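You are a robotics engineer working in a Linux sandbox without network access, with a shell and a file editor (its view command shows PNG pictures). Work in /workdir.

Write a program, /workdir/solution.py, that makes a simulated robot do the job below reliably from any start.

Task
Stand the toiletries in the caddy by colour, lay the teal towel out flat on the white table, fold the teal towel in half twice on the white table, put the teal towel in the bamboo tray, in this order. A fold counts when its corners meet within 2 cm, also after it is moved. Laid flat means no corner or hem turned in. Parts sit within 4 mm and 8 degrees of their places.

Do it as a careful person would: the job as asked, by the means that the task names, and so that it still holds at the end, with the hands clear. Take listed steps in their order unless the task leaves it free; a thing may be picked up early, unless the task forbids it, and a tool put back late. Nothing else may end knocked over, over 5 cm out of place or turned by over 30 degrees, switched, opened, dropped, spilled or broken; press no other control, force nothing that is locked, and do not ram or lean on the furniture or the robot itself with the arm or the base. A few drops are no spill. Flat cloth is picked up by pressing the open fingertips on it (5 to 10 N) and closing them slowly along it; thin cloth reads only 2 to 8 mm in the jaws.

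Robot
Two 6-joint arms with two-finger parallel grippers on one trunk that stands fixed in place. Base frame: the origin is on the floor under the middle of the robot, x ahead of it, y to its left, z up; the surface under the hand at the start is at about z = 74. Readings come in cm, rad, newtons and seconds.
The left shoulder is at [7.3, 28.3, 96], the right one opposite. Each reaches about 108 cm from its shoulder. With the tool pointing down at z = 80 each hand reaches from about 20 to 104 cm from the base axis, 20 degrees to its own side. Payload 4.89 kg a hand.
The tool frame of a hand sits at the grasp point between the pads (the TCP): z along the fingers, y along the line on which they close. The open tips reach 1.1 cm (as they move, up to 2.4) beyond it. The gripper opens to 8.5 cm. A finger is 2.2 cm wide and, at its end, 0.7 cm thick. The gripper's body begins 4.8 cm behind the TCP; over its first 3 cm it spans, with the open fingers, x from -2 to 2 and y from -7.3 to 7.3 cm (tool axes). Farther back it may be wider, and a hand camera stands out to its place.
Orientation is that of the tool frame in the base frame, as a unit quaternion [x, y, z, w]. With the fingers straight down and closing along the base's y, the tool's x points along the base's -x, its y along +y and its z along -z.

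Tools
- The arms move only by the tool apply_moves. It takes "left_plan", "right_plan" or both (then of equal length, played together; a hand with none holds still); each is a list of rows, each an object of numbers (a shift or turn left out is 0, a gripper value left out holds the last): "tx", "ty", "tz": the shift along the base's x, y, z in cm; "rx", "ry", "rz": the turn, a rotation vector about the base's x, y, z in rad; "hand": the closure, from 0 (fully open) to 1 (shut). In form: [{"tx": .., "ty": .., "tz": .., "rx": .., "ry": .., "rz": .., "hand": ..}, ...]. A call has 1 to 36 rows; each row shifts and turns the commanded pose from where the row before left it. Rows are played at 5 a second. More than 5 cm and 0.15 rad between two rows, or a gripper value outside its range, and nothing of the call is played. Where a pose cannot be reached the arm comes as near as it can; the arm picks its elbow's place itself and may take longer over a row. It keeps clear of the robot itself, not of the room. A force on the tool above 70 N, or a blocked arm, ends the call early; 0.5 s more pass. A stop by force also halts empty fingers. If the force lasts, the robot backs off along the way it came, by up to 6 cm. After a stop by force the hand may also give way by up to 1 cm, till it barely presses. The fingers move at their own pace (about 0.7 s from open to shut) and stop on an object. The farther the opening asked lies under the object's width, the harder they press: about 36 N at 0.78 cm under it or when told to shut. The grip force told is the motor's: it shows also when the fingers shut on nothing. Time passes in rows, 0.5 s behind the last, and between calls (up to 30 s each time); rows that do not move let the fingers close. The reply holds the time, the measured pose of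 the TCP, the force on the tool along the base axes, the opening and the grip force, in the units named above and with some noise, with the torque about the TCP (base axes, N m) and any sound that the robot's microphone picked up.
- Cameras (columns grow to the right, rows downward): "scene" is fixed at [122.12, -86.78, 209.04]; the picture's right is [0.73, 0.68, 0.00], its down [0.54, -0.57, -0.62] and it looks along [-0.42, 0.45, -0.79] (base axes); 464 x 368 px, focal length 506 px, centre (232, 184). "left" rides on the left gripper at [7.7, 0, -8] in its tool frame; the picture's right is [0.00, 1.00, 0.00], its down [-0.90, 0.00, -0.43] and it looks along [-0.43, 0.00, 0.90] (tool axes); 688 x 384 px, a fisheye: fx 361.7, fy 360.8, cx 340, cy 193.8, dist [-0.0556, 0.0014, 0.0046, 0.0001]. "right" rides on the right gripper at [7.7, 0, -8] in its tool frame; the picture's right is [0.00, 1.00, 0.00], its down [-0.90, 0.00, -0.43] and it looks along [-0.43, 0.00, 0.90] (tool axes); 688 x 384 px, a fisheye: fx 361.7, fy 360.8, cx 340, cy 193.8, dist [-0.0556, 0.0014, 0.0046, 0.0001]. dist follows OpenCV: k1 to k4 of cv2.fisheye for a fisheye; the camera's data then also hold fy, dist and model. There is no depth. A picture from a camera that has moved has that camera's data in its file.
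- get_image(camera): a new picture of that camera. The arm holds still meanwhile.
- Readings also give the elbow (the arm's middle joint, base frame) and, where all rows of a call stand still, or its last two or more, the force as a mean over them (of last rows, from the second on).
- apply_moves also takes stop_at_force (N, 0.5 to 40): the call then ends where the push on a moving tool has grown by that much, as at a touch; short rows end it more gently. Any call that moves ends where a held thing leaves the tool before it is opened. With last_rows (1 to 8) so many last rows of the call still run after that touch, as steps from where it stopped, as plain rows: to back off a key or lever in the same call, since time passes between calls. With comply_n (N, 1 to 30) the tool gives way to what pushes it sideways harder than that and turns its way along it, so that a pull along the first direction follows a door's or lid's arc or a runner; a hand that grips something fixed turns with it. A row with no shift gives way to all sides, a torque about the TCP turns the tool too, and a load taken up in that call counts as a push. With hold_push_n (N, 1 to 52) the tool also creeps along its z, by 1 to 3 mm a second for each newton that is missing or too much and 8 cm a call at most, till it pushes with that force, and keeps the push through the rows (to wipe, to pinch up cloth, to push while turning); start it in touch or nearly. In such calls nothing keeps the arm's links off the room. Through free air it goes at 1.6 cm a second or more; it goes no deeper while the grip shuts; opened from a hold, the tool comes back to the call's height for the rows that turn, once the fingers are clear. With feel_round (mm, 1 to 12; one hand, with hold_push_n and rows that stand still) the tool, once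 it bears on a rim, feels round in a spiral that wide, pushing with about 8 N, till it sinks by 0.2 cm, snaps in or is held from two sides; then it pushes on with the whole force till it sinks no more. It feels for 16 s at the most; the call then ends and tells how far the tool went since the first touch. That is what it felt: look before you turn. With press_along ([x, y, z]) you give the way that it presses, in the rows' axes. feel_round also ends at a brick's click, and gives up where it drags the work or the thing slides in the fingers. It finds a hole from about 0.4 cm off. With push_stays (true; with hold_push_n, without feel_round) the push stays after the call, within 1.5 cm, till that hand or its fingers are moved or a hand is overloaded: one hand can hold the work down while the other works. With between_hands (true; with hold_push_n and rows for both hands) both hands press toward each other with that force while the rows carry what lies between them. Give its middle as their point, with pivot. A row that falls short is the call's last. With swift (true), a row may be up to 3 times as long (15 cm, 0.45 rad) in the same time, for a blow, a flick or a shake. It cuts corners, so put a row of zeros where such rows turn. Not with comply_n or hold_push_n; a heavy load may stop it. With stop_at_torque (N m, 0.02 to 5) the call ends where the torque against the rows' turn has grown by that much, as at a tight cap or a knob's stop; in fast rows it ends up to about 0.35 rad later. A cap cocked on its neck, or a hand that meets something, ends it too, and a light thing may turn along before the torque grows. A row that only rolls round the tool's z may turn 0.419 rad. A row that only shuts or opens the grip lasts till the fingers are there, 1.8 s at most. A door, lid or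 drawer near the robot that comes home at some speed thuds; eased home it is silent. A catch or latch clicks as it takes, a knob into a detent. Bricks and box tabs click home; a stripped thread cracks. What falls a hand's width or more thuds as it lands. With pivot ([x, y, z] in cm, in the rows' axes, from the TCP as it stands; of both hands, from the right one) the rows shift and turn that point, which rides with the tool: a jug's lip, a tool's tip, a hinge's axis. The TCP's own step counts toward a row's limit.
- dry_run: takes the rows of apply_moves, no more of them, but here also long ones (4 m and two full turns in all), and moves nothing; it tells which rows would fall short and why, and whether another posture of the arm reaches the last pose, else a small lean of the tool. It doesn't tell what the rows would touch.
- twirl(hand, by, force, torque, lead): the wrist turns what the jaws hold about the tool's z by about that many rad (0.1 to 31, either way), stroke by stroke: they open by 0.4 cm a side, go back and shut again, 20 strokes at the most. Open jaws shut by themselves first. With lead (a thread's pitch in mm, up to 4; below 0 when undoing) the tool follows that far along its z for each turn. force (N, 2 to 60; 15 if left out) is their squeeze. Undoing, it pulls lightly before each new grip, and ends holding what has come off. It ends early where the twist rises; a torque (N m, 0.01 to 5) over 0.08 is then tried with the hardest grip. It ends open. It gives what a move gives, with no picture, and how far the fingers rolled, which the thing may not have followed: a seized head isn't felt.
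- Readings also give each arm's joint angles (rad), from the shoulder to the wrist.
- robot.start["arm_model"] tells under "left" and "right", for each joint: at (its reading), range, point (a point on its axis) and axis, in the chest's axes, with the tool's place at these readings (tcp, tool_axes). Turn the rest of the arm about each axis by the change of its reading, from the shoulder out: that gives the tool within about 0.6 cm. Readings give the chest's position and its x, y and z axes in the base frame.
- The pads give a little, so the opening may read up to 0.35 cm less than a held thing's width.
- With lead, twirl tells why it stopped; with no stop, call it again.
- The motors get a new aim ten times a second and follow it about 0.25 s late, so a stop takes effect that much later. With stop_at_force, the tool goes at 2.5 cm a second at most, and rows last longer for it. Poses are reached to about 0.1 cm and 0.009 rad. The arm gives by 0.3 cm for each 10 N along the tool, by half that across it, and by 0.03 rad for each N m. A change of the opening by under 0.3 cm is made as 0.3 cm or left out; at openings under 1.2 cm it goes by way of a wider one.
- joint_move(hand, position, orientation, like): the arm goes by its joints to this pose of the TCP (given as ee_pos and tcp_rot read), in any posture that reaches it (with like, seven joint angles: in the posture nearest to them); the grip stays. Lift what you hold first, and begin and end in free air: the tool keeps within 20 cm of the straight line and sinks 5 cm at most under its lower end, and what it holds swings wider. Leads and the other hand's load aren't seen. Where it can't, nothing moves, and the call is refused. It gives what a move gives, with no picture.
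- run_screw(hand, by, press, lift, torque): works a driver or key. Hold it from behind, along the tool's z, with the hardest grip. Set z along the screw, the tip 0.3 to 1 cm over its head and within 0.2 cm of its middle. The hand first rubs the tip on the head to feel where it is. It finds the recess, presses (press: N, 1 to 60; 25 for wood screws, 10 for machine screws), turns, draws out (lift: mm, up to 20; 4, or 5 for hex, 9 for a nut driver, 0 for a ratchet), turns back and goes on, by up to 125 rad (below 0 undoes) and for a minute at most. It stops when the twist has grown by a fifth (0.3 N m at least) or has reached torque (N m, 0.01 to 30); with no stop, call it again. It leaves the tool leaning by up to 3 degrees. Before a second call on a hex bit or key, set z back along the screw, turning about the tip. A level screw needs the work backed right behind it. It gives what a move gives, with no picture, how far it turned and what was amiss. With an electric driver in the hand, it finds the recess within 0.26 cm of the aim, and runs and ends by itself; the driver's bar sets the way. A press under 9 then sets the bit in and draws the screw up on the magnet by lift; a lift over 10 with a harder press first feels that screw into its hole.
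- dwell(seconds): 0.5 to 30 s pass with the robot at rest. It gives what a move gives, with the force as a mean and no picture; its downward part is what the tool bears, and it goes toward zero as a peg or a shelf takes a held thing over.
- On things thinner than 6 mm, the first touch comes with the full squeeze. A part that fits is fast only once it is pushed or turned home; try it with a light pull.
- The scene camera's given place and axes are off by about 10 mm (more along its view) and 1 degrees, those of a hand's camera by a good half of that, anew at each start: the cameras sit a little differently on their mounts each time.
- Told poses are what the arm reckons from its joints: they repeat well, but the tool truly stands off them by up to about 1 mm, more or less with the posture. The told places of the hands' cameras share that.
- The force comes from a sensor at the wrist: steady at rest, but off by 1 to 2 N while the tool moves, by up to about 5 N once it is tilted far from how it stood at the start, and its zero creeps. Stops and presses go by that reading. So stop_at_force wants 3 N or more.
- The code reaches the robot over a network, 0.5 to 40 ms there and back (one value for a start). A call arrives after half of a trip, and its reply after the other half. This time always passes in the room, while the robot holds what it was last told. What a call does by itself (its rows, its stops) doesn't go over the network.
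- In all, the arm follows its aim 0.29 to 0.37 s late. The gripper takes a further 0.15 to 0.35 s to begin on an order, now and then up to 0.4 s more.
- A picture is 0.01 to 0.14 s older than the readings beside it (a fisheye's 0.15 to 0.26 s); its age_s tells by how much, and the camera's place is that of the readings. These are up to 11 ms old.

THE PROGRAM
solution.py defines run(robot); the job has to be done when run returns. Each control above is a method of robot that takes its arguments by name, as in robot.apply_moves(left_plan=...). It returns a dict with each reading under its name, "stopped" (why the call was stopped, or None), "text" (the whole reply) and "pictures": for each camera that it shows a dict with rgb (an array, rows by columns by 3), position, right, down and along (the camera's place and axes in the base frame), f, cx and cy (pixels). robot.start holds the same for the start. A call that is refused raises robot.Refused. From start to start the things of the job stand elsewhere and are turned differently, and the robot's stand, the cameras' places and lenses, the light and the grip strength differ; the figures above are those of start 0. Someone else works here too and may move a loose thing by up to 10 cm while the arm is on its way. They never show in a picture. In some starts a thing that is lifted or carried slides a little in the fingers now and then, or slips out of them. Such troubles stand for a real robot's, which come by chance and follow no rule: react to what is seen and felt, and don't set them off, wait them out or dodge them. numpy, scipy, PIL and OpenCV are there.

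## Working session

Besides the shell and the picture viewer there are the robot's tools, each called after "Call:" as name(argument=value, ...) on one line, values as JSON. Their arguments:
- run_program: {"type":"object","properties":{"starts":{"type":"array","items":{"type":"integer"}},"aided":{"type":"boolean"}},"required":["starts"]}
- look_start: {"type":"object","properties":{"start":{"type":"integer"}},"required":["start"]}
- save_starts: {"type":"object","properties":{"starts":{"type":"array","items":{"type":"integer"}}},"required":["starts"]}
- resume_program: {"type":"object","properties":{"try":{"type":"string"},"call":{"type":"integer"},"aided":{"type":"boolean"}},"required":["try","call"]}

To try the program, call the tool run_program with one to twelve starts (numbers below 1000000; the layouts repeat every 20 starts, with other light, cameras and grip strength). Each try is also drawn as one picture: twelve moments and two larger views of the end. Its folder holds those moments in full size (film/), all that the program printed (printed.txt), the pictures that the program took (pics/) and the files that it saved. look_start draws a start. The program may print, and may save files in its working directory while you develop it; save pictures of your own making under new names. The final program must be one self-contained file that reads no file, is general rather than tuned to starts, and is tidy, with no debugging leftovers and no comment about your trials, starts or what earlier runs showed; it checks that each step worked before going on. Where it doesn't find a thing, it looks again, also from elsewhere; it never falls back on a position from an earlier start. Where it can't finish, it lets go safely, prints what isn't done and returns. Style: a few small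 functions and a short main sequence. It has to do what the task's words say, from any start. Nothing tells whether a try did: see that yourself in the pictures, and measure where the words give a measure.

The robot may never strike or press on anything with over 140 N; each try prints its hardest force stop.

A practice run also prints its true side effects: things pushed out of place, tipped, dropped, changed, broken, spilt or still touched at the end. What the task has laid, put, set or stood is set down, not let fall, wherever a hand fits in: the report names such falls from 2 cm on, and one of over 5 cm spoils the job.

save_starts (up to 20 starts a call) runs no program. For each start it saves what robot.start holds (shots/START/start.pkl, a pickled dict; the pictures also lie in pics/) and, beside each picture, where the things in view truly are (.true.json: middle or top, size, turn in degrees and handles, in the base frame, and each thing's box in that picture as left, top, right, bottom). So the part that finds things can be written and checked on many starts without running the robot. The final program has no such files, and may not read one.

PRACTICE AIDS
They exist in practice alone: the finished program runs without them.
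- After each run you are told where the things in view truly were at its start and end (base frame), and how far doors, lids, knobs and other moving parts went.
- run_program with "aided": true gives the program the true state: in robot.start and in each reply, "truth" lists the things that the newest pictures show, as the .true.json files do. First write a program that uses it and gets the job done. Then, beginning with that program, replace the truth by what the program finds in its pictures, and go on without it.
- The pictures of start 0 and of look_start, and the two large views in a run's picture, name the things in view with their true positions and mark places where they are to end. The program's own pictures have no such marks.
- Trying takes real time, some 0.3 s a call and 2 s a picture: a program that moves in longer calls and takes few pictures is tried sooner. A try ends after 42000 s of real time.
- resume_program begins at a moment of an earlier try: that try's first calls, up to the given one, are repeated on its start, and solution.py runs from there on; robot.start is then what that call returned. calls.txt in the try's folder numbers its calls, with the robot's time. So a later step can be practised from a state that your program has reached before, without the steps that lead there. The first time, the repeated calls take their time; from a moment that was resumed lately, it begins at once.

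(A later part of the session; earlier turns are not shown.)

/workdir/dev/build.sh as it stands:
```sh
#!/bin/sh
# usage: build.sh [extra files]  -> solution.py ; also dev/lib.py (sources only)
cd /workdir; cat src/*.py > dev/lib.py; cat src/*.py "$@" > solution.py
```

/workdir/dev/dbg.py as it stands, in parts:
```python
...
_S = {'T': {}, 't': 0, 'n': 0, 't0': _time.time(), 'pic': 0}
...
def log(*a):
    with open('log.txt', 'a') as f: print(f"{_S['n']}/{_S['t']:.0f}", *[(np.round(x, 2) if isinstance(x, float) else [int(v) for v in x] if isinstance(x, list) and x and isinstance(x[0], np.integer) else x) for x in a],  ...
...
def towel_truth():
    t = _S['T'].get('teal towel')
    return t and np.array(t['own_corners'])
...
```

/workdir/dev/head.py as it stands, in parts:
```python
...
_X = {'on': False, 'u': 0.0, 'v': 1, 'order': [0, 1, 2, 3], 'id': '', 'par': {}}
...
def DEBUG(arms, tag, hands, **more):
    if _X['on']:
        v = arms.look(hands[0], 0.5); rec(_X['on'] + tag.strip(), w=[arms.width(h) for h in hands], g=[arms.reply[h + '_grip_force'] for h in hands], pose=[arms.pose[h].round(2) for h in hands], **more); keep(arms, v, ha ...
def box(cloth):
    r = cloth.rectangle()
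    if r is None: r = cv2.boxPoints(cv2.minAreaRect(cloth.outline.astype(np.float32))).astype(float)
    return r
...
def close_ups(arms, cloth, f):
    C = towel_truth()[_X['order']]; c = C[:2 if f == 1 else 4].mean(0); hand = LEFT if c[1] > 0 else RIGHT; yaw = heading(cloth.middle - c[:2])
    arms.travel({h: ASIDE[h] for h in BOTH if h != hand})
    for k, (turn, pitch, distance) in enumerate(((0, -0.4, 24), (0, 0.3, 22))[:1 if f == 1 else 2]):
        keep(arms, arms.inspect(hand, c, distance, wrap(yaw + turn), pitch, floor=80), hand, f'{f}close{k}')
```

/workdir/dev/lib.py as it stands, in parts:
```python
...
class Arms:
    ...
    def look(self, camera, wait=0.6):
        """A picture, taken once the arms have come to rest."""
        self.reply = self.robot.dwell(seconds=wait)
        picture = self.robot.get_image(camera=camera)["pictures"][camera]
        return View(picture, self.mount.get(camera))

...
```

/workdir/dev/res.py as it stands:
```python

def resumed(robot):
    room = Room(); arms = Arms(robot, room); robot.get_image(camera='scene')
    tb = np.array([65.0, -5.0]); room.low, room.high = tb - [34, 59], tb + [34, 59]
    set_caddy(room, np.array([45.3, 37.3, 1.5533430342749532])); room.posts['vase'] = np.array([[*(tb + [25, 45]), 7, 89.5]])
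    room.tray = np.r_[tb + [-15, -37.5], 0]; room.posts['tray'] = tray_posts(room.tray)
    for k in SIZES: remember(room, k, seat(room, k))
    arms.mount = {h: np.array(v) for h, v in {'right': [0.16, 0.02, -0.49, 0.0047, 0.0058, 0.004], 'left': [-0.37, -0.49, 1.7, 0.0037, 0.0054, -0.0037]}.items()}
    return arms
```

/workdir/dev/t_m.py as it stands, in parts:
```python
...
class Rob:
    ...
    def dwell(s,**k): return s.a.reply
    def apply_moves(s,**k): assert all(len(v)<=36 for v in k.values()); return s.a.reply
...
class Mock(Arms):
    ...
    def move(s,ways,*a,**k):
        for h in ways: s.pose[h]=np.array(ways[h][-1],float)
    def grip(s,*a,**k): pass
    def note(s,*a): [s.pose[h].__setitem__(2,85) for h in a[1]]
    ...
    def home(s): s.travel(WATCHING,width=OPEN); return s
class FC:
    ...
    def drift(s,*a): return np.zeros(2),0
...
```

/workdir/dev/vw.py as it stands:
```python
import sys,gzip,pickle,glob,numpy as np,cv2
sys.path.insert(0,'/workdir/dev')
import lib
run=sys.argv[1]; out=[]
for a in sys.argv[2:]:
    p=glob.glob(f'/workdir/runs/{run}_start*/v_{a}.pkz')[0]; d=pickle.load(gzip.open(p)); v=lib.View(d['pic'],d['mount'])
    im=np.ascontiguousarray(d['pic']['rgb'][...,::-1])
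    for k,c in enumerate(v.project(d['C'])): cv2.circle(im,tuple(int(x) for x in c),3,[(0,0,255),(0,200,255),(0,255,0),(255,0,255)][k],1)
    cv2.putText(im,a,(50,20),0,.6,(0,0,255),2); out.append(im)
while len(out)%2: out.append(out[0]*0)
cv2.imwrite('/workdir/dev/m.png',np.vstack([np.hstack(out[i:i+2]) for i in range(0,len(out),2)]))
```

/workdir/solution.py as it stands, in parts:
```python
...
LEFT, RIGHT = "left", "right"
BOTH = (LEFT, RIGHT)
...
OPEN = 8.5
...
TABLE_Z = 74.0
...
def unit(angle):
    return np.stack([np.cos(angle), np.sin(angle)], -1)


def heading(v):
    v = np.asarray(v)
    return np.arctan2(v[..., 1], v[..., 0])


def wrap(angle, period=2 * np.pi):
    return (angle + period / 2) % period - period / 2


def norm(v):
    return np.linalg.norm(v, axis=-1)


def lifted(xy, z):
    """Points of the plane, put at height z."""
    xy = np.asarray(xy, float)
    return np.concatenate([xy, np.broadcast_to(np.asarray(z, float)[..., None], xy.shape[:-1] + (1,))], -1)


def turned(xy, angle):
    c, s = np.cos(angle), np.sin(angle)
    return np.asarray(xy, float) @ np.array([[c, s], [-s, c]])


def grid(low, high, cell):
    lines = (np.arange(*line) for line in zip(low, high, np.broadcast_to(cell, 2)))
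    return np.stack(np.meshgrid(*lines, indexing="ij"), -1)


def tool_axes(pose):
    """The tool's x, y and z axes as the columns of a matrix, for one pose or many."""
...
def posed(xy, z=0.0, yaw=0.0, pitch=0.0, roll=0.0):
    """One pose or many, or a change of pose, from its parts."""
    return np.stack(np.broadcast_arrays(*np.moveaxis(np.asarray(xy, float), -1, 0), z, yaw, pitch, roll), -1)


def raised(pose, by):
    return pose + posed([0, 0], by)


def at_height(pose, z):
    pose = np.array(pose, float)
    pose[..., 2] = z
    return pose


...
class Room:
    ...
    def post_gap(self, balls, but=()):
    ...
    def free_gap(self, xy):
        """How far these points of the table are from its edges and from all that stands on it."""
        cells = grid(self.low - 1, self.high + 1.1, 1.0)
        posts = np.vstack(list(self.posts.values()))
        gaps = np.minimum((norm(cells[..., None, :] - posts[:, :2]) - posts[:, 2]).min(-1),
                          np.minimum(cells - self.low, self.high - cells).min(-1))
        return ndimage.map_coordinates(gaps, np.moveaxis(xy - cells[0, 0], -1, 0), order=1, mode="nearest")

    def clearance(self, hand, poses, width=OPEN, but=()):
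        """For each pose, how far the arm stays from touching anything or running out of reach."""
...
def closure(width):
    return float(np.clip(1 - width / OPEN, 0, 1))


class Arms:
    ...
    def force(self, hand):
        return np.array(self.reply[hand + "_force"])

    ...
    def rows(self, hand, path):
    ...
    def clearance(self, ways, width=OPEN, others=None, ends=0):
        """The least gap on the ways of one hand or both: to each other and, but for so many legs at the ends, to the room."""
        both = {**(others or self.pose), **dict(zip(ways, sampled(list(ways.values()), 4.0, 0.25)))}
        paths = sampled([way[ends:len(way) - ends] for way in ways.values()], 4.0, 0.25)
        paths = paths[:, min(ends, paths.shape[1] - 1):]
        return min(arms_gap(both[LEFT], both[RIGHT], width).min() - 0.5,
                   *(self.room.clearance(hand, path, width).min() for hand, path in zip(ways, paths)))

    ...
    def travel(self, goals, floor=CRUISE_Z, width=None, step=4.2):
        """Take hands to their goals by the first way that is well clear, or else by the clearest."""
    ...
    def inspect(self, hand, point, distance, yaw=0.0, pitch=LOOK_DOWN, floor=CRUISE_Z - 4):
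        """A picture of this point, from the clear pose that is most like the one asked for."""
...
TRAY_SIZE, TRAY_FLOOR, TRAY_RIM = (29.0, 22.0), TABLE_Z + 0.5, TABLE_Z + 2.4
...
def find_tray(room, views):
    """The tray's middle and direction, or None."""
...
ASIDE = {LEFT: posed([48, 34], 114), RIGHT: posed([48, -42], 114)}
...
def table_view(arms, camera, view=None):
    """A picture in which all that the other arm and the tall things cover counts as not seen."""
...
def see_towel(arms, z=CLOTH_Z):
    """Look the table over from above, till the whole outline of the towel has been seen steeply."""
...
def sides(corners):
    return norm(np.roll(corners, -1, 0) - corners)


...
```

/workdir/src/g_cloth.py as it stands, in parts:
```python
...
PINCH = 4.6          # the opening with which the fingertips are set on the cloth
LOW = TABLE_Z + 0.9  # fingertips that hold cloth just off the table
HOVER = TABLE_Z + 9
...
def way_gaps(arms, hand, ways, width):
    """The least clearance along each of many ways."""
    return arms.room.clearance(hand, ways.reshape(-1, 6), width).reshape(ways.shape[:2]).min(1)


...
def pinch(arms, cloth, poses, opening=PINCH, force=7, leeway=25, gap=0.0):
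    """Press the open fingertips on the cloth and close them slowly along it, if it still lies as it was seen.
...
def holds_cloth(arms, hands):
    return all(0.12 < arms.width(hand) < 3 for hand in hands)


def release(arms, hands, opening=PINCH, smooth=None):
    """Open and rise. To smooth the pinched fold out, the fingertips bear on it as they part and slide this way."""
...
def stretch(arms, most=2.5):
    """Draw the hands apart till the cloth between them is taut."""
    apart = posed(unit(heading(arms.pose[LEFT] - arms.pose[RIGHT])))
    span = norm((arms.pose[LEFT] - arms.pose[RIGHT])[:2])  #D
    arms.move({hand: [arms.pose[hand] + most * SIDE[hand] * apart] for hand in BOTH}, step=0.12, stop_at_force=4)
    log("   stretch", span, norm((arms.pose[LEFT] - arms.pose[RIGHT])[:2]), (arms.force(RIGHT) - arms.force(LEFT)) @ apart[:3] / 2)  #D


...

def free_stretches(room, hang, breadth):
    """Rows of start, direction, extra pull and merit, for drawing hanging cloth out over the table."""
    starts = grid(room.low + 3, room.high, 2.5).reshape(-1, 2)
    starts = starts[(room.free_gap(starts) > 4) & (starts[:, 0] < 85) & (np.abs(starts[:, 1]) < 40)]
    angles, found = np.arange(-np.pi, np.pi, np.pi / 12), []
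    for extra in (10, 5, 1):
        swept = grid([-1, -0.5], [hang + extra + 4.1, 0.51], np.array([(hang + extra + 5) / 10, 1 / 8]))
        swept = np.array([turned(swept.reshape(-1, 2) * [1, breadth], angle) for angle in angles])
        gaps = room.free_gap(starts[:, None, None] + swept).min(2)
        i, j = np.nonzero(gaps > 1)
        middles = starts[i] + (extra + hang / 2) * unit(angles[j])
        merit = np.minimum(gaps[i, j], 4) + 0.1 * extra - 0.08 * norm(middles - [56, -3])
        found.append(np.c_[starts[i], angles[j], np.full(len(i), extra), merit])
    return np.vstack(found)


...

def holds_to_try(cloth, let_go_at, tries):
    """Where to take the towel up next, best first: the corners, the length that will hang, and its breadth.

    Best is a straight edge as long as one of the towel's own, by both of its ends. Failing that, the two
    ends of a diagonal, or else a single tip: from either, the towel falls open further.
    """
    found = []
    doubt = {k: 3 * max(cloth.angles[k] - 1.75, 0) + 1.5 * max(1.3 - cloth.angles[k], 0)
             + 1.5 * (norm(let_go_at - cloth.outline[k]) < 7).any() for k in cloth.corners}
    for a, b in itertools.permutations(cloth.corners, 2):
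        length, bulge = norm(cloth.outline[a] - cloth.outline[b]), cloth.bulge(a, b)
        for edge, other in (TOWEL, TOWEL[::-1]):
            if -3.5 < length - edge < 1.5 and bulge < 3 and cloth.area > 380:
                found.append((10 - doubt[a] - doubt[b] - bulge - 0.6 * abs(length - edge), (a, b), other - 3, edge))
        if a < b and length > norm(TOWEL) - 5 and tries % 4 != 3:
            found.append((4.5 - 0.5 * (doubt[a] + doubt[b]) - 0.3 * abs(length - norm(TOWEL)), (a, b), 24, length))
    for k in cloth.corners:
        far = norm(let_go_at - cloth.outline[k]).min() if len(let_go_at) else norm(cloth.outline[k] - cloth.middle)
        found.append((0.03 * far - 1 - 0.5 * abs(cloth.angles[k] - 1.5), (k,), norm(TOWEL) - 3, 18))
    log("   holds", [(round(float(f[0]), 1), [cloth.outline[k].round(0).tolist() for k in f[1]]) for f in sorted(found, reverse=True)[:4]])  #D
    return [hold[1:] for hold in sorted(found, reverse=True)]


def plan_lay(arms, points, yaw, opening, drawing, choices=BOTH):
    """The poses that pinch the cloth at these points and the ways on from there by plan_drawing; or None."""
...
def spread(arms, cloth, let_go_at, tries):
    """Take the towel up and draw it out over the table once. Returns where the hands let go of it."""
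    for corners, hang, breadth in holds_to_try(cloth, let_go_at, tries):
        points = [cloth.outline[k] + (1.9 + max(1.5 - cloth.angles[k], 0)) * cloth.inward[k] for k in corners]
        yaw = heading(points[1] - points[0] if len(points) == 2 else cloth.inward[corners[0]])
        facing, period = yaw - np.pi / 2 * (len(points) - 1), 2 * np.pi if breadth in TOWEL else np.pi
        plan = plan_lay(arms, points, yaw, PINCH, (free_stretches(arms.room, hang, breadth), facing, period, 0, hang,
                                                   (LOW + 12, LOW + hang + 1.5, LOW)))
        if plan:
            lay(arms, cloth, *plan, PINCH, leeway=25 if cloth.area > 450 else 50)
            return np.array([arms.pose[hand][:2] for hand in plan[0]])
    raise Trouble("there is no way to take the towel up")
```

```bash
cd /workdir && mkdir -p dev/src_015 && cp src/*.py dev/src_015/ && python - <<'E'
p='src/g_cloth.py'; s=open(p).read()
a=s.index("def free_stretches"); b=s.index("def holds_to_try")
s=s[:a]+'''GOING = np.array([0, 1 / 3, 2 / 3, 1, 1, 1, 1, 1])   # at each pose of a way: the share of the way to its start,
DRAWN = np.array([0, 0, 0, 0, 0.1, 0.4, 0.75, 1])    # and that of drawing the cloth out from there


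def free_stretches(room, hang, breadth, extras):
    """Rows of start, direction, length and merit, for drawing hanging cloth out by one of extras more than it hangs."""
    starts = grid(room.low + 3, room.high, 2.5).reshape(-1, 2)
    starts = starts[(room.free_gap(starts) > 4) & (starts[:, 0] < 85) & (np.abs(starts[:, 1]) < 40)]
    angles, found = np.arange(-np.pi, np.pi, np.pi / 12), []
    for extra in extras:
        swept = grid([-1, -0.5], [hang + extra + 4.1, 0.51], np.array([(hang + extra + 5) / 10, 1 / 8]))
        swept = np.array([turned(swept.reshape(-1, 2) * [1, breadth], angle) for angle in angles])
        gaps = room.free_gap(starts[:, None, None] + swept).min(2)
        i, j = np.nonzero(gaps > 1)
        middles = starts[i] + (extra + hang / 2) * unit(angles[j])
        merit = np.minimum(gaps[i, j], 4) + 0.1 * extra - 0.08 * norm(middles - [56, -3])
        found.append(np.c_[starts[i], angles[j], np.full(len(i), hang + extra), merit])
    return np.vstack(found)


def drawing_ways(poses, options, heights, rolls):
    """Ways, by option and hand, that lift the cloth, bring it over the start, turning as one, and draw it out.

    The fingertips go through these heights, and trail by these rolls.
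    """
    here, starts, turns = poses[:, :2].mean(0), options[:, None, :2], GOING * options[:, 5:]
    pulls = options[:, 3:4] * unit(options[:, 2])
    middles = here + GOING[:, None] * (starts - here) + DRAWN[:, None] * pulls[:, None]
    ways = [posed(middles + norm(pose[:2] - here) * unit(heading(pose[:2] - here) + turns), heights, pose[3] + turns,
                  pose[4], rolls * np.sin(pose[3] + options[:, 5:] - options[:, 2:3])) for pose in poses]
    return np.stack(ways, 1)


def plan_drawing(arms, poses, options, facing, period, rolls, heights):
    """The ways for the best of these stretches that the hands can follow from their poses, or None.

    Without turning, the hands would have to draw toward facing, give or take period.
    """
    room, hands = arms.room, list(poses)
    leaning = 0.6 * (GOING - DRAWN) * (not np.any(rolls))
    turns = wrap(options[:, 2] - facing, period)
    options = np.c_[options, turns][np.argsort(0.5 * np.abs(turns) - options[:, 4])][:4000]
    best = -np.inf, None
    for first in range(0, len(options), 100):
        ways = drawing_ways(np.array(list(poses.values())), options[first:first + 100], heights, rolls)
        under = np.linspace(ways[:, 0, 1:3, :2], ways[:, -1, 1:3, :2], 5, axis=1).reshape(len(ways), 10, 2)
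        clear = room.post_gap(lifted(lifted(under, TABLE_Z + 7), 3)) > 1
        for k, hand in enumerate(hands):
            leans = np.array([ways[:, k] + posed([0, 0], pitch=sense * leaning) for sense in (0, 1, -1)])
            gaps = np.minimum(way_gaps(arms, hand, np.concatenate(leans), 1).reshape(3, -1), [[2], [1.9], [1.9]])
            ways[:, k] = leans[gaps.argmax(0), np.arange(len(ways))]
            clear &= gaps.max(0) > 1
        for way in ways[clear][:8]:
            gap = arms.clearance(dict(zip(hands, way)), 1, ASIDE)
            best = max(best, (gap - first / 500, dict(zip(hands, way))), key=lambda plan: plan[0]) if gap > 0.3 else best
            if best[0] > 0.9 - first / 250:
                return best[1]
    return best[1]


'''+s[b:]
s=s.replace('''        plan = plan_lay(arms, points, yaw, PINCH, (free_stretches(arms.room, hang, breadth), facing, period, 0, hang,
                                                   (LOW + 12, LOW + hang + 1.5, LOW)))
''','''        heights = LOW + np.interp(GOING + DRAWN, [0, 1, 2], [12, hang + 1.5, 0])
        options = free_stretches(arms.room, hang, breadth, (10, 5, 1))
        plan = plan_lay(arms, points, yaw, PINCH, (options, facing, period, 0, heights))
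''')
open(p,'w').write(s)
E
cat > dev/fold8.py <<'E'
def g1(a): return ' '.join(f'{v:.1f}' for v in np.ravel(a))
def edge_frame(cloth, toward):
    c = box(cloth); k = max(range(4), key=lambda k: unit(heading(c[k - 1] + c[k] - c[k - 2] - c[k - 3])) @ toward)
    c = np.roll(c, 1 - k, 0)
    return c if turned(c[1] - c[0], -heading(toward))[1] > 0 else c[[1, 0, 3, 2]]   # front right, front left, back left, back right
def fold(arms, cloth, stage, Q, closed):
    opening = Q['opening']; c = box(cloth)
    toward = unit(heading(np.roll(c, -1, 0) - c)[sides(c).argmax()]) if stage == 1 else turned(closed, np.pi / 2 * Q.get('hand', 1))
    a, b, c, d = edge_frame(cloth, toward); m, n = (a + d) / 2, (b + c) / 2; e = unit(heading(n - m)); u = (a + b - c - d) / 2
    points = [m + Q['inset'][0] * e, n - Q['inset'][1] * e]; hang = norm(u) / 2 - opening / 2 + 0.5 * stage
    for extra in (Q['extra'], 5):
        options = free_stretches(arms.room, hang, norm(n - m), [extra]); options[:, 4] -= 0.05 * norm(options[:, :2] - (m + n) / 2)
        heights = TABLE_Z + np.r_[[hang + 3] * 4, np.minimum(hang - [0, 1.4, 0, 0], 2.2 + 0.75 * (1 - DRAWN[4:]) * (hang + extra))]
        if plan := plan_lay(arms, points, heading(u) + np.pi / 2, opening, (options, heading(u), stage * np.pi, Q['pre'] + (Q['roll'] - Q['pre']) * DRAWN ** 2, heights)): break
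    else: return None
    poses, ways = plan; hands = list(ways); w = ways[hands[0]]; d = unit(heading(w[-1] - w[3])); d0 = turned(d, w[0, 3] - w[3, 3]); track(stage, (m + n) / 2, e, d0, d)
    poses = {h: poses[h] - posed((Q['shift'] + Q['skew'] * np.sign(turned(poses[h][:2] - (m + n) / 2, -heading(d0))[1])) * d0) for h in hands}
    if not pinch(arms, cloth, poses, opening, Q['force'], 40, Q['gap']): return False
    ways = {h: ways[h] + posed(np.array([turned((arms.pose[h] - ways[h][0])[:2], t) for t in ways[h][:, 3] - ways[h][0, 3]])) for h in hands}
    arms.move({h: ways[h][:4] for h in hands}, step=2.5)
    if holds_cloth(arms, hands) and stage == 1: stretch(arms)
    ways = {h: ways[h] + posed((arms.pose[h] - ways[h][3])[:2]) for h in hands}
    arms.robot.dwell(seconds=1.0); DEBUG(arms, 'up', hands); arms.move({h: ways[h][4:] for h in hands}, step=1.5); DEBUG(arms, 'down', hands, extra=extra)
    held = holds_cloth(arms, hands); release(arms, hands, 3.8)
    return held and d
def track(stage, centre, e, d0, d):
    if 'teal towel' not in _S['T']: return
    C = towel_truth()[:, :2] - centre
    if stage == 1: _X.update(order=sorted(range(4), key=lambda k: (C[k] @ turned(d0, np.pi / 2) > 0, C[k] @ d0 < 0)), u=heading(-d), v=1); _X['o1'] = _X['order']
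    else:
        o = _X['o1']
        if C[o[0]] @ d0 < 0: o = o[2:] + o[:2]
        _X.update(order=[o[1], o[0], o[2], o[3]], u=heading(-d0), v=np.sign(turned(-d0, np.pi / 2) @ C.mean(0))); rec('2before', mid=float(C.mean(0) @ -d0)); _X['u'] = heading(-d)
def scoop_pose(A, yaw, w, roll):
    axes = tool_axes(posed([0, 0], 0, yaw, 0, roll))
    return np.r_[A - np.sign(roll) * w / 2 * axes[:, 1] + 1.3 * (w / OPEN) ** 2.5 * axes[:, 2], yaw, 0, roll]
def stroke(arms, hand, poses, widths):
    rows, arms.aim[hand] = arms.rows(hand, poses); arms.pose[hand] = np.array(poses[-1])
    for r, w in zip(rows, list(widths[1:]) + [widths[-1]]): r['hand'] = closure(w)
    arms.note(arms.robot.apply_moves(**{hand + '_plan': rows}), [hand])
def scoop_way(A, yaw, sense, floor, opening, gap, R):
    widths = np.r_[opening, np.linspace(opening, gap, int((opening - gap) / 0.33) + 1)]; shape = np.maximum(widths, 1.0)
    rolls = np.minimum(np.arcsin(np.clip((A[2] - floor - 0.12) / (shape + 0.7), 0.02, 1)), R)
    return np.array([scoop_pose(A, yaw, w, sense * r) for w, r in zip(shape, rolls)]), widths
def carry(arms, cloth, closed, hem, Q):
    room = arms.room; deep = Q['d']; opening = deep + 1.0; R = Q['R']
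    tray = find_tray(room, [arms.inspect(RIGHT, lifted(room.tray[:2], TABLE_Z), 40)]); room.tray = room.tray if tray is None else tray
    a, b, c, d = edge_frame(cloth, hem); front, back = (a + b) / 2, (c + d) / 2; h0 = heading(front - back); length = norm(front - back)
    aside = -Q['aside'] * np.sign(turned(closed, -h0)[1]); front = front + aside * unit(h0 + np.pi / 2)
    rel = turned(cloth.outline - front, -h0); near = (np.abs(rel[:, 1]) < 1.5) & (rel[:, 0] > -4)
    if near.any(): front = front + rel[near, 0].max() * unit(h0)
    A = lifted(front - deep * unit(h0), 75.7); found = []; hang = length - deep + 0.3; extra = Q['extra']
    options = np.array([[*(room.tray[:2] + (-length / 2 - extra + Q['ahead']) * unit(h) + aside * unit(h + np.pi / 2)), wrap(h), hang + extra, 0] for h in room.tray[2] + np.array([0, np.pi])])
    heights = TRAY_FLOOR + np.r_[[hang + 5] * 4, hang + 0.5, 2.2 + 0.95 * (1 - DRAWN[5:]) * (hang + extra)]
    for sense, turn in itertools.product((1, -1), (0, 1, -1)):
        yaw = h0 + sense * np.pi / 2 + 2 * np.pi * turn; poses = scoop_way(A, yaw, sense, TABLE_Z, opening, 0, R)[0]
        if min(arms.clearance({RIGHT: np.array([raised(poses[0], 8), poses[0]])}, opening, ASIDE), arms.clearance({RIGHT: poses[[-2, -1]]}, 1.5, ASIDE)) < 0.3: continue
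        ways = plan_drawing(arms, {RIGHT: poses[-1]}, options, h0, 2 * np.pi, np.r_[[Q['hangroll']] * 5, Q['hangroll'] + (Q['roll'] - Q['hangroll']) * DRAWN[5:] ** 2], heights)
        if ways: w = ways[RIGHT]; found.append((-abs(w[-1, 3] - yaw) - 0.01 * abs(yaw), sense, yaw, w))
    if not found: return None
    _, sense, yaw, way = max(found, key=lambda f: f[0]); turn = way[-1, 3] - yaw
    if 'teal towel' in _S['T']: rec('3before', turn=turn)
    first = scoop_pose(A, yaw, opening, sense * 0.03)
    arms.travel({RIGHT: at_height(first, HOVER), LEFT: ASIDE[LEFT]}, floor=HOVER + 3, width=opening)
    if cloth.drift(table_view(arms, RIGHT), first[:2])[1] > 70: return False
    arms.move({RIGHT: [at_height(first, 79)]}); arms.move({RIGHT: [raised(first, -0.8)]}, step=0.3, stop_at_force=5)
    A[2] += arms.pose[RIGHT][2] - first[2]; log('   stack', A[2] - 74, arms.force(RIGHT)); A[2] = min(A[2], 76.3) - 0.1
    poses, widths = scoop_way(A, yaw, sense, TABLE_Z, opening, Q['gap'], R)
    arms.move({RIGHT: [scoop_pose(A, yaw, opening, r) for r in np.linspace(sense * 0.03, poses[0, 5], 4)]}); f0 = arms.force(RIGHT)
    stroke(arms, RIGHT, poses, widths); arms.grip([RIGHT], widths[-1:]); DEBUG(arms, 'pinched', [RIGHT], f=[f0, arms.force(RIGHT)], stack=A[2] - 74)
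    lift = [raised(arms.pose[RIGHT], 1.2), at_height(arms.pose[RIGHT], 82) - posed(Q['back'] * 4 * unit(h0)), way[0] - posed(Q['back'] * (hang - 3) * unit(h0))]
    arms.move({RIGHT: [*lift, way[3]]}, step=2.0); _X['u'] += turn; arms.robot.dwell(seconds=1.5); DEBUG(arms, 'up', [RIGHT])
    arms.move({RIGHT: way[4:]}, step=1.5); DEBUG(arms, 'in', [RIGHT]); release(arms, [RIGHT], 3.4)
    return turned(closed, turn)
E
cat > dev/main_r3.py <<'E'
_rec = rec
def rec(tag, **more):
    _rec(tag, **more); C = towel_truth()[_X['order']]; R = np.c_[turned(C[:, :2] - C[0, :2], -_X['u']) * [1, _X['v']], C[:, 2] - 74]
    if tag[1:] not in ('before', 'down'): print(tag, 'x', g1(R[1:, 0]), 'y', g1(R[1:, 1]), 'z', g1(R[:, 2]), 'w', g1(more.get('w', [])))
def run(robot):
    arms = resumed(robot); cloth = see_towel(arms, 74.7); closed = unit(1.83); C = towel_truth(); a = np.argsort(C[:, 0]); low = lambda p: sorted(p, key=lambda k: C[k, 2]); _X['o1'] = low(a[:2]) + low(a[2:])
    _X['on'] = '2'; d = fold(arms, cloth, 2, Q2, closed); cloth = see_towel(arms, 75.2); rec('2done')
    _X['on'] = '3'; print(carry(arms, cloth, d, turned(d, np.pi / 2 * Q2['hand']), Q3)); cloth = see_towel(arms, 75.7); rec('3done'); close_ups(arms, cloth, 3)
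E
cat > dev/q.py <<'E'
Q2 = dict(opening=8.4, force=6, gap=1.25, inset=(2.6, 2.6), extra=10, pre=0, roll=0.8, shift=0.5, skew=0, hand=1)
Q3 = dict(d=2.6, R=0.6, aside=2.5, extra=3, ahead=0.5, hangroll=0.2, roll=0.7, gap=0, back=1)
E
cat > dev/br.sh <<'E'
sh dev/build.sh dev/caddies.py dev/head.py dev/res.py dev/fold8.py dev/q.py dev/main_r3.py dev/dbg.py; python -m py_compile solution.py
E
sh dev/br.sh
cat > dev/t_8.py <<'E'
import sys; sys.path.insert(0,'/workdir/dev')
from t_m import *
G['DEBUG']=lambda *a,**k: None
Q1=dict(opening=4.6, force=7, gap=0, inset=(1.8,1.8), extra=8, pre=0, roll=0.8, shift=0.5, skew=0.2)
for k in map(int,sys.argv[1:]):
    a=Mock(k); out=[]; t0=time.time()
    for j,ang in enumerate((0,.8,1.57,2.4)):
        c=np.array([58,-3]); d=fold(a.home(),FC(c,np.array([41,27.5]),ang),1,Q1,None); out.append(d is not None)
        if d is None: continue
        c=np.mean([a.pose[h][:2] for h in BOTH],0)-d*10; cl=FC(c,np.array([20.5,27.5]),heading(d))
        u=fold(a.home(),cl,2,Q2,d); out.append(u is not None)
        if u is None: continue
        c=np.mean([a.pose[h][:2] for h in BOTH if a.pose[h][2]<100],0)
        v=carry(a.home(),FC(c-u*7,np.array([14,20.5]),heading(u)),u,turned(u,np.pi/2),Q3); out.append(v is not None)
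    print(k,''.join('.x'[not o] for o in out),round(time.time()-t0,1))
E
python dev/t_8.py 18 0 1
```

```text
18 ............ 4.2
0 ..x..x.....x 4.1
1 ............ 4.1
```

Call:
resume_program(try="015_start38", call=331, aided=true)

```text
start 38: the program ran to its end; ended at 699 s after 82 calls; force stops 0; side effects: none; picture: runs/020_start38/film.png
truly, at the start (base frame, cm): caddy middle [45.3, 37.3, 75.8], turned 89.0 degrees; shampoo miniature middle [63.8, 43.8, 79.0], turned -124.0 degrees; shower gel miniature middle [62.3, 27.2, 78.6], turned 53.0 degrees; lotion miniature middle [68.7, 8.4, 78.4], turned -4.0 degrees; after-sun miniature middle [41.3, 17.1, 78.2], turned 111.0 degrees; wrapped soap middle [74.8, 24.5, 77.3], turned -31.0 degrees; teal towel middle [49.2, -9.2, 76.1], its own corners [[43.7, 0.8, 74.5], [41.0, -10.1, 74.5], [40.0, -21.0, 74.6], [45.9, -1.0, 79.2]], 28% lying open; white table top [65.0, -5.0, 74.0], turned -90.0 degrees; bamboo tray top [50.0, -42.5, 74.5], turned -90.0 degrees; round vase middle [90.0, 40.0, 81.6], turned -90.0 degrees
truly, at the end (base frame, cm): caddy middle [45.3, 37.3, 75.8], turned 89.0 degrees; shampoo miniature middle [45.1, 27.3, 79.8], turned -124.0 degrees; shower gel miniature middle [45.2, 32.3, 79.4], turned 54.0 degrees; lotion miniature middle [45.3, 37.3, 79.2], turned -4.0 degrees; after-sun miniature middle [45.4, 42.3, 79.0], turned 111.0 degrees; wrapped soap middle [45.5, 47.4, 78.1], turned -91.0 degrees; teal towel middle [47.7, -43.0, 76.6], its own corners [[61.0, -36.6, 74.9], [49.2, -39.3, 75.0], [47.6, -35.8, 74.8], [59.1, -35.1, 74.8]], 25% lying open; white table top [65.0, -5.0, 74.0], turned -90.0 degrees; bamboo tray top [50.0, -42.5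, 74.5], turned -90.0 degrees; bamboo tray middle [50.0, -42.5, 75.2], turned -90.0 degrees
2up x 0.7 1.4 3.9 y -0.8 -1.0 -0.2 z 3.9 2.9 3.1 3.7 w 1.4 1.3
2done x 2.1 2.4 1.6 y -1.1 -1.0 0.0 z 0.3 0.3 0.8 1.6 w 
3pinched x 2.0 2.4 1.5 y 0.2 0.1 0.1 z 1.1 0.3 1.5 2.8 w 0.8
3up x 2.8 -0.6 -0.8 y -1.6 -2.5 -4.7 z 6.3 6.9 24.2 26.0 w 0.4
3in x 3.5 4.3 3.4 y -1.7 10.2 11.2 z 0.9 0.8 1.3 3.6 w 0.4
[-0.02 -1.  ]
3done x 3.5 4.4 2.9 y -1.7 9.8 11.8 z 1.0 0.8 0.8 0.9 w
```

```bash
cd /workdir && python dev/vw.py 020 _3pinched _3up _3in _3close0
```

```text
(no output)
```

View /workdir/dev/m.png

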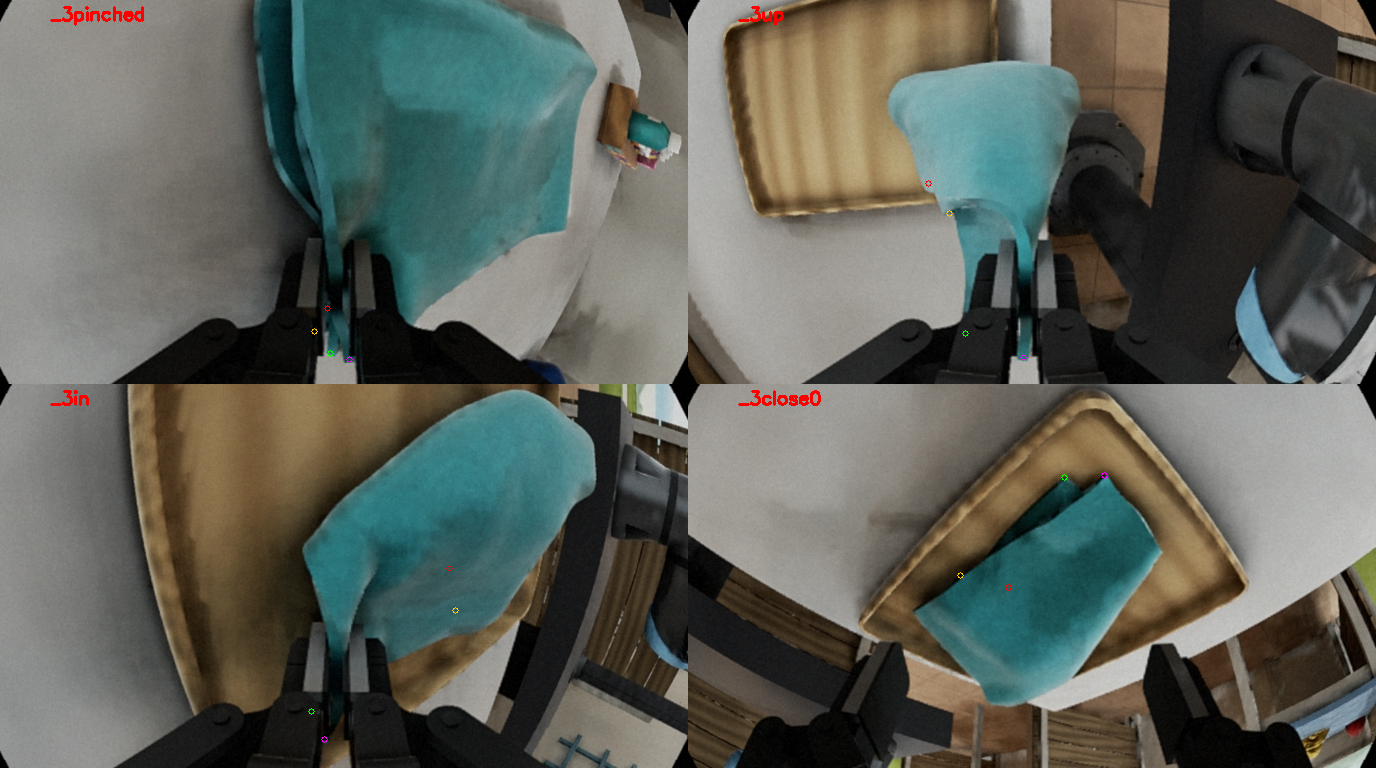

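```bash
cd /workdir && python - <<'E'
p='dev/fold8.py'; s=open(p).read()
s=s.replace('''        if plan := plan_lay(arms, points, heading(u) + np.pi / 2, opening, (options, heading(u), stage * np.pi, Q['pre'] + (Q['roll'] - Q['pre']) * DRAWN ** 2, heights)): break''',
'''        if Q.get('edge'):
            ys = np.arange(-25, 25, 2.5); options = np.array([[arms.room.low[0] - 3, y, 0, 17, 0] for y in ys]); options[:, 4] = np.minimum(arms.room.free_gap(options[:, None, :2] + [[10, -11], [10, 0], [10, 11], [20, -11], [20, 11]]).min(1), 4) - 0.02 * np.abs(ys)
        if plan := plan_lay(arms, points, heading(u) + np.pi / 2, opening, (options, heading(u), stage * np.pi, Q['pre'] + (Q['roll'] - Q['pre']) * DRAWN ** 2, heights)): break''')
s=s.replace('''DEBUG(arms, 'up', hands); arms.move({h: ways[h][4:] for h in hands}, step=1.5); DEBUG(arms, 'down', hands, extra=extra)
''','''DEBUG(arms, 'up', hands)
    for k, steps in enumerate(Q.get('path', [])):
        arms.move({h: [np.r_[ways[h][3, :2] + s * d, 74 + z, ways[h][3, 3:5], r * np.sin(ways[h][3, 3] - heading(d))] for s, z, r in steps] for h in hands}, step=1.5); DEBUG(arms, f'p{k}', hands)
    if 'path' not in Q: arms.move({h: ways[h][4:] for h in hands}, step=1.5); DEBUG(arms, 'down', hands, extra=extra)
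''')
open(p,'w').write(s)
E
cat > dev/q.py <<'E'
Q2 = dict(opening=8.4, force=6, gap=1.25, inset=(2.6, 2.6), extra=10, pre=0, roll=1.0, shift=0, skew=0, hand=-1, edge=1,
  path=[[(0, 4.5, 0), (1.5, 4.5, 0), (4.5, 4.3, 0.5), (7.5, 4.0, 0.85)], [(13, 3.5, 1.05)], [(17, 2.5, 1.0)]])
Q3 = dict(d=7, R=0.35, aside=2.5, extra=3, ahead=0.5, hangroll=0.2, roll=0.5, gap=0, back=1)
E
sh dev/br.sh; python dev/t_8.py 18
```

```text
18 ....x...... 4.9
```

Call:
resume_program(try="015_start38", call=331, aided=true)

```text
start 38: the program ran to its end; ended at 702 s after 88 calls; force stops 0; side effects: none; picture: runs/021_start38/film.png
truly, at the start (base frame, cm): caddy middle [45.3, 37.3, 75.8], turned 89.0 degrees; shampoo miniature middle [63.8, 43.8, 79.0], turned -124.0 degrees; shower gel miniature middle [62.3, 27.2, 78.6], turned 53.0 degrees; lotion miniature middle [68.7, 8.4, 78.4], turned -4.0 degrees; after-sun miniature middle [41.3, 17.1, 78.2], turned 111.0 degrees; wrapped soap middle [74.8, 24.5, 77.3], turned -31.0 degrees; teal towel middle [49.2, -9.2, 76.1], its own corners [[43.7, 0.8, 74.5], [41.0, -10.1, 74.5], [40.0, -21.0, 74.6], [45.9, -1.0, 79.2]], 28% lying open; white table top [65.0, -5.0, 74.0], turned -90.0 degrees; bamboo tray top [50.0, -42.5, 74.5], turned -90.0 degrees; round vase middle [90.0, 40.0, 81.6], turned -90.0 degrees
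truly, at the end (base frame, cm): caddy middle [45.3, 37.3, 75.8], turned 89.0 degrees; shampoo miniature middle [45.1, 27.3, 79.8], turned -124.0 degrees; shower gel miniature middle [45.2, 32.3, 79.4], turned 54.0 degrees; lotion miniature middle [45.3, 37.3, 79.2], turned -4.0 degrees; after-sun miniature middle [45.4, 42.3, 79.0], turned 111.0 degrees; wrapped soap middle [45.5, 47.4, 78.1], turned -91.0 degrees; teal towel middle [49.4, -43.1, 75.8], its own corners [[59.6, -48.5, 74.9], [60.4, -48.2, 76.3], [58.6, -50.7, 76.1], [58.7, -50.3, 75.3]], 27% lying open; white table top [65.0, -5.0, 74.0], turned -90.0 degrees; bamboo tray top [50.0, -42.5, 74.5], turned -90.0 degrees; bamboo tray middle [50.0, -42.5, 75.2], turned -90.0 degrees
2up x 2.5 3.4 3.5 y -1.7 -1.6 -0.0 z 3.4 1.8 1.7 3.4 w 1.3 1.5
2p0 x 0.9 1.6 1.9 y -1.5 -1.3 -0.0 z -3.0 -4.3 -3.8 -0.8 w 1.3 1.4
2p1 x 2.0 2.4 0.3 y -1.5 -1.3 -0.0 z 0.4 0.7 1.6 2.0 w 1.3 1.4
2p2 x 2.0 2.4 0.3 y -1.5 -1.3 0.1 z 0.4 0.7 1.6 2.0 w 1.3 1.4
2done x 2.0 2.4 0.3 y -1.5 -1.3 -0.0 z 0.4 0.7 1.6 2.0 w 
3pinched x 3.1 3.3 0.8 y 0.3 -0.3 0.3 z 1.1 3.9 5.0 6.8 w 1.3
3up x 3.1 3.5 1.1 y -0.4 -1.4 -1.3 z 20.6 23.4 24.2 26.3 w 1.2
3in x 3.0 3.5 1.2 y 0.8 0.2 1.1 z 2.9 5.3 6.2 8.3 w 1.2
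[0. 1.]
3done x 1.8 2.2 -0.3 y -0.9 -1.0 0.8 z 0.9 1.3 2.1 2.3 w
```

```bash
cd /workdir && python dev/vw.py 021 _3pinched _3up _3in _3close0
```

```text
(no output)
```

View /workdir/dev/m.png

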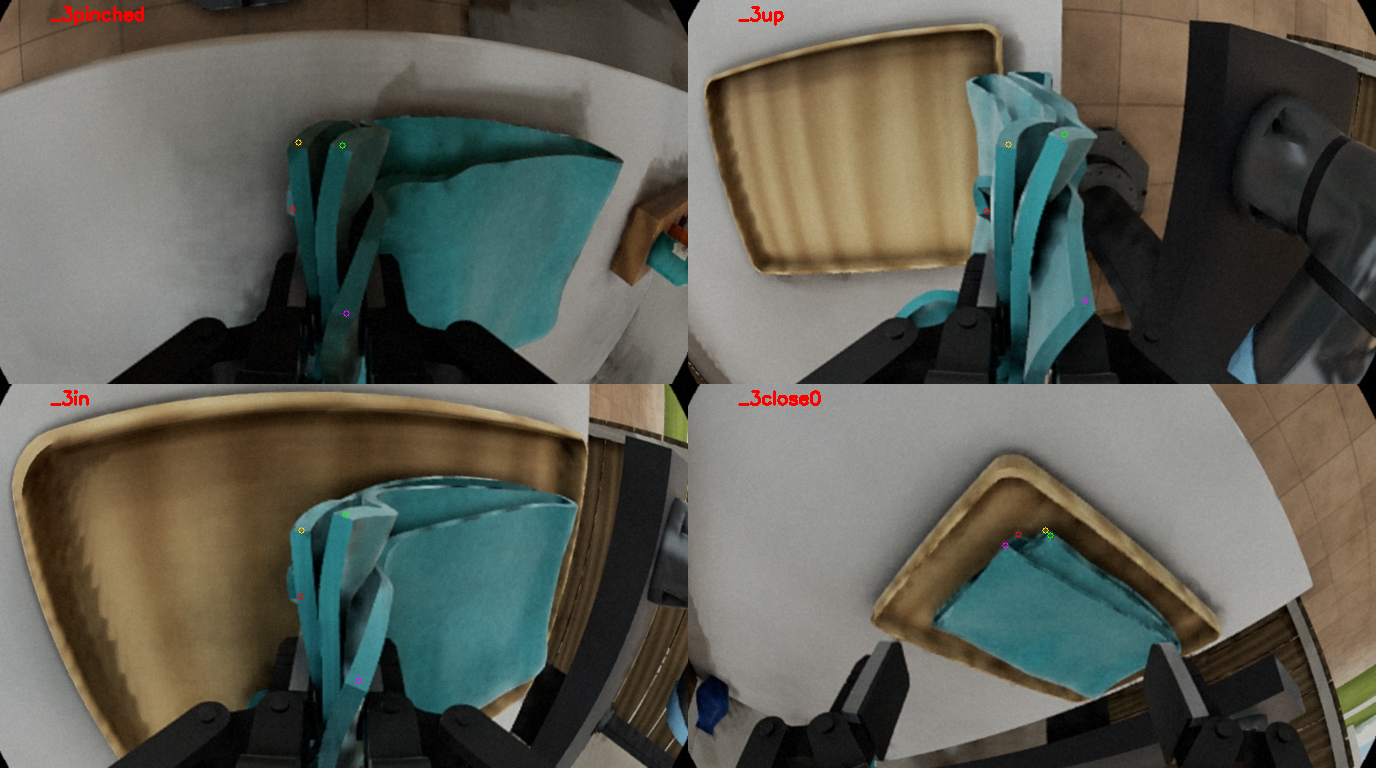

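```bash
cd /workdir; for r in 019 020 021; do echo == $r; grep -E "plan|drift|pinch |2up|2before|stopped" runs/${r}_start38/log.txt | cut -c1-420; done; python dev/vw.py 021 _2up _2p0 _2p1 _2p2
```

```text
== 019
14/580    drift [([-0.0, -0.0], 2), ([-0.2, -0.2], 2)]
19/595    pinch [('right', np.float64(74.8), 1.4), ('left', np.float64(74.7), 1.44)]
== 020
8/574    plan [[55.0, 1.8], [59.2, -12.7]] {'left': [-1.3, 0.0, 0.0, 66.9, 8.8, 87.9, -1.3, 0.0, 0.0, 58.8, 6.6, 83.5, -1.3, 0.0, 0.1], 'right': [1.8, -0.2, 0.0, 71.1, -5.8, 87.9, 1.8, -0.2, 0.0, 63.0, -7.9, 83.5, 1.8, -0.2, -0.1]} 2.5
8/574 2before [[0.0, -0.0, 0.9], [-0.1, -1.1, 0.3], [27.7, -1.0, 0.3], [27.8, -0.2, 0.8]] 0.52 76.5 {'mid': -0.02517626798083793}
14/581    drift [([-0.2, -0.2], 2), ([-0.0, -0.0], 2)]
19/595    pinch [('left', np.float64(74.6), 1.52), ('right', np.float64(74.8), 1.36)]
24/602 2up [[0.0, -0.0, 3.9], [0.7, -0.8, 2.9], [1.4, -1.0, 3.1], [3.9, -0.2, 3.7]] 0.09 91.1 {'w': [1.4, 1.32], 'g': [5.5, 2.1], 'pose': [array([67.22,  8.78, 87.91, -1.31,  0.  ,  0.  ]), array([71.48, -5.63, 88.01,  1.83, -0.16, -0.  ])]}
== 021
8/574    plan [[59.2, -12.7], [55.0, 1.8]] {'right': [1.8, -0.2, 0.0, 28.1, -7.6, 87.9, 1.6, -0.2, 0.0, 34.9, -7.6, 83.5, 1.6, -0.2, 0.2], 'left': [-1.3, 0.0, 0.0, 27.9, 7.6, 87.9, -1.6, 0.0, 0.0, 34.7, 7.6, 83.5, -1.6, 0.0, -0.2]} 1.5
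8/574 2before [[0.0, 0.0, 0.8], [0.1, -0.9, 0.3], [27.9, -0.9, 0.3], [27.8, 0.2, 0.9]] 0.52 76.5 {'mid': 0.025176267980836876}
14/580    drift [([-0.0, -0.0], 2), ([-0.2, -0.2], 2)]
19/599    pinch [('right', np.float64(74.8), 1.36), ('left', np.float64(74.7), 1.52)]
24/607 2up [[0.0, 0.0, 3.4], [2.5, -1.7, 1.8], [3.4, -1.6, 1.7], [3.5, -0.0, 3.4]] 0.1 91.1 {'w': [1.28, 1.48], 'g': [1.5, 5.8], 'pose': [array([28.05, -7.56, 87.92,  1.57, -0.15,  0.  ]), array([27.61,  7.55, 87.88, -1.57,  0.  ,  0.  ])]}
```

View /workdir/dev/m.png

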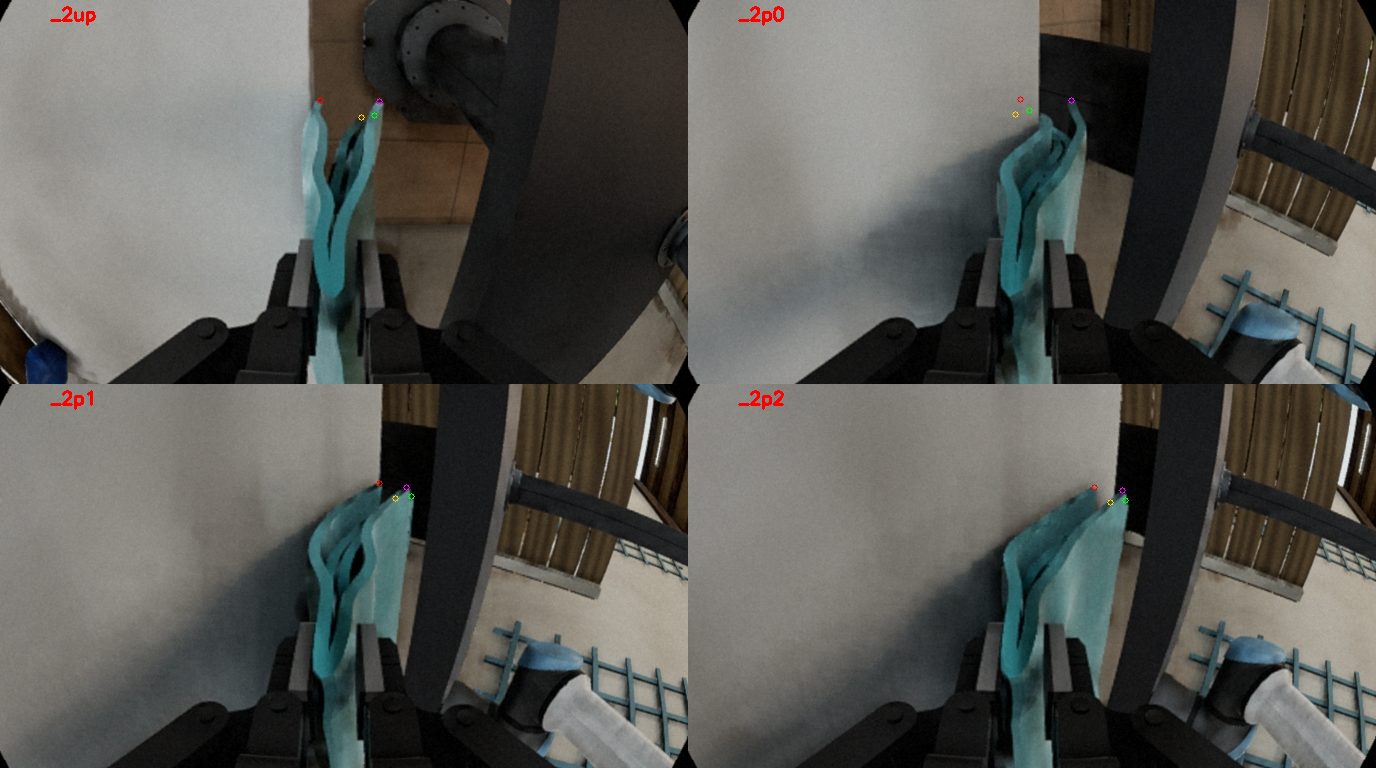

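```bash
cd /workdir && python - <<'E'
p='dev/main_r3.py'; s=open(p).read()
s=s.replace("cloth = see_towel(arms, 75.2); rec('2done')\n","\n    if not Q3: arms.grip(BOTH, [OPEN]); arms.look(LEFT); rec('2done'); return\n    cloth = see_towel(arms, 75.2); rec('2done')\n")
s=s.replace("'w', g1(more.get('w', [])))","'g', g1(more.get('g', [])))")
open(p,'w').write(s)
E
cat > dev/q.py <<'E'
Q2 = dict(opening=8.4, force=6, gap=1.15, inset=(3.5, 2.2), extra=10, pre=0, roll=1.0, shift=0, skew=0, hand=-1, edge=1,
  path=[[(0, 4.5, 0), (1.5, 4.5, 0), (4.5, 4.3, 0.5), (7.5, 4.0, 0.8), (13, 3.5, 0.9), (17, 2.5, 0.9)]])
Q3 = None
E
sh dev/br.sh
```

```text
(no output)
```

Call:
resume_program(try="015_start38", call=331, aided=true)

```text
start 38: the program ran to its end; ended at 620 s after 32 calls; force stops 0; side effects: none; picture: runs/022_start38/film.png
truly, at the start (base frame, cm): caddy middle [45.3, 37.3, 75.8], turned 89.0 degrees; shampoo miniature middle [63.8, 43.8, 79.0], turned -124.0 degrees; shower gel miniature middle [62.3, 27.2, 78.6], turned 53.0 degrees; lotion miniature middle [68.7, 8.4, 78.4], turned -4.0 degrees; after-sun miniature middle [41.3, 17.1, 78.2], turned 111.0 degrees; wrapped soap middle [74.8, 24.5, 77.3], turned -31.0 degrees; teal towel middle [49.2, -9.2, 76.1], its own corners [[43.7, 0.8, 74.5], [41.0, -10.1, 74.5], [40.0, -21.0, 74.6], [45.9, -1.0, 79.2]], 28% lying open; white table top [65.0, -5.0, 74.0], turned -90.0 degrees; bamboo tray top [50.0, -42.5, 74.5], turned -90.0 degrees; round vase middle [90.0, 40.0, 81.6], turned -90.0 degrees
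truly, at the end (base frame, cm): caddy middle [45.3, 37.3, 75.8], turned 89.0 degrees; shampoo miniature middle [45.1, 27.3, 79.8], turned -124.0 degrees; shower gel miniature middle [45.2, 32.3, 79.4], turned 54.0 degrees; lotion miniature middle [45.3, 37.3, 79.2], turned -4.0 degrees; after-sun miniature middle [45.4, 42.3, 79.0], turned 111.0 degrees; wrapped soap middle [45.5, 47.4, 78.1], turned -91.0 degrees; teal towel middle [41.2, -0.7, 75.6], its own corners [[42.6, -10.5, 74.9], [35.3, -11.5, 75.3], [34.9, -10.8, 74.8], [35.0, -10.0, 74.3]], 26% lying open; white table top [65.0, -5.0, 74.0], turned -90.0 degrees; bamboo tray top [50.0, -42.5, 74.5], turned -90.0 degrees; bamboo tray middle [50.0, -42.5, 75.2], turned -90.0 degrees
2up x 1.5 2.1 3.6 y -0.8 -0.7 0.2 z 4.1 3.1 3.0 3.7 g 4.6 7.7
2p0 x 7.4 7.4 7.0 y -0.6 0.2 0.9 z 1.1 0.3 0.8 1.3 g 3.7 4.4
2done x 7.6 7.7 7.3 y -0.5 0.3 1.0 z 0.9 0.3 0.8 1.3 g
```

```bash
cd /workdir && cat > dev/q.py <<'E'
Q2 = dict(opening=8.4, force=6, gap=1.15, inset=(2.2, 3.5), extra=12, pre=0, roll=1.0, shift=0, skew=0, hand=1,
  path=[[(0, 11.5, 0), (3, 10.3, 0.0), (7, 9.8, 0.1), (11, 8.0, 0.3), (14, 5.5, 0.5), (17, 3, 0.7)], [(19, 1.3, 0.8)], [(24, 1.3, 1.0)], [(24.5, 2.3, 0.95)]])
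Q3 = None
E
sh dev/br.sh
```

```text
(no output)
```

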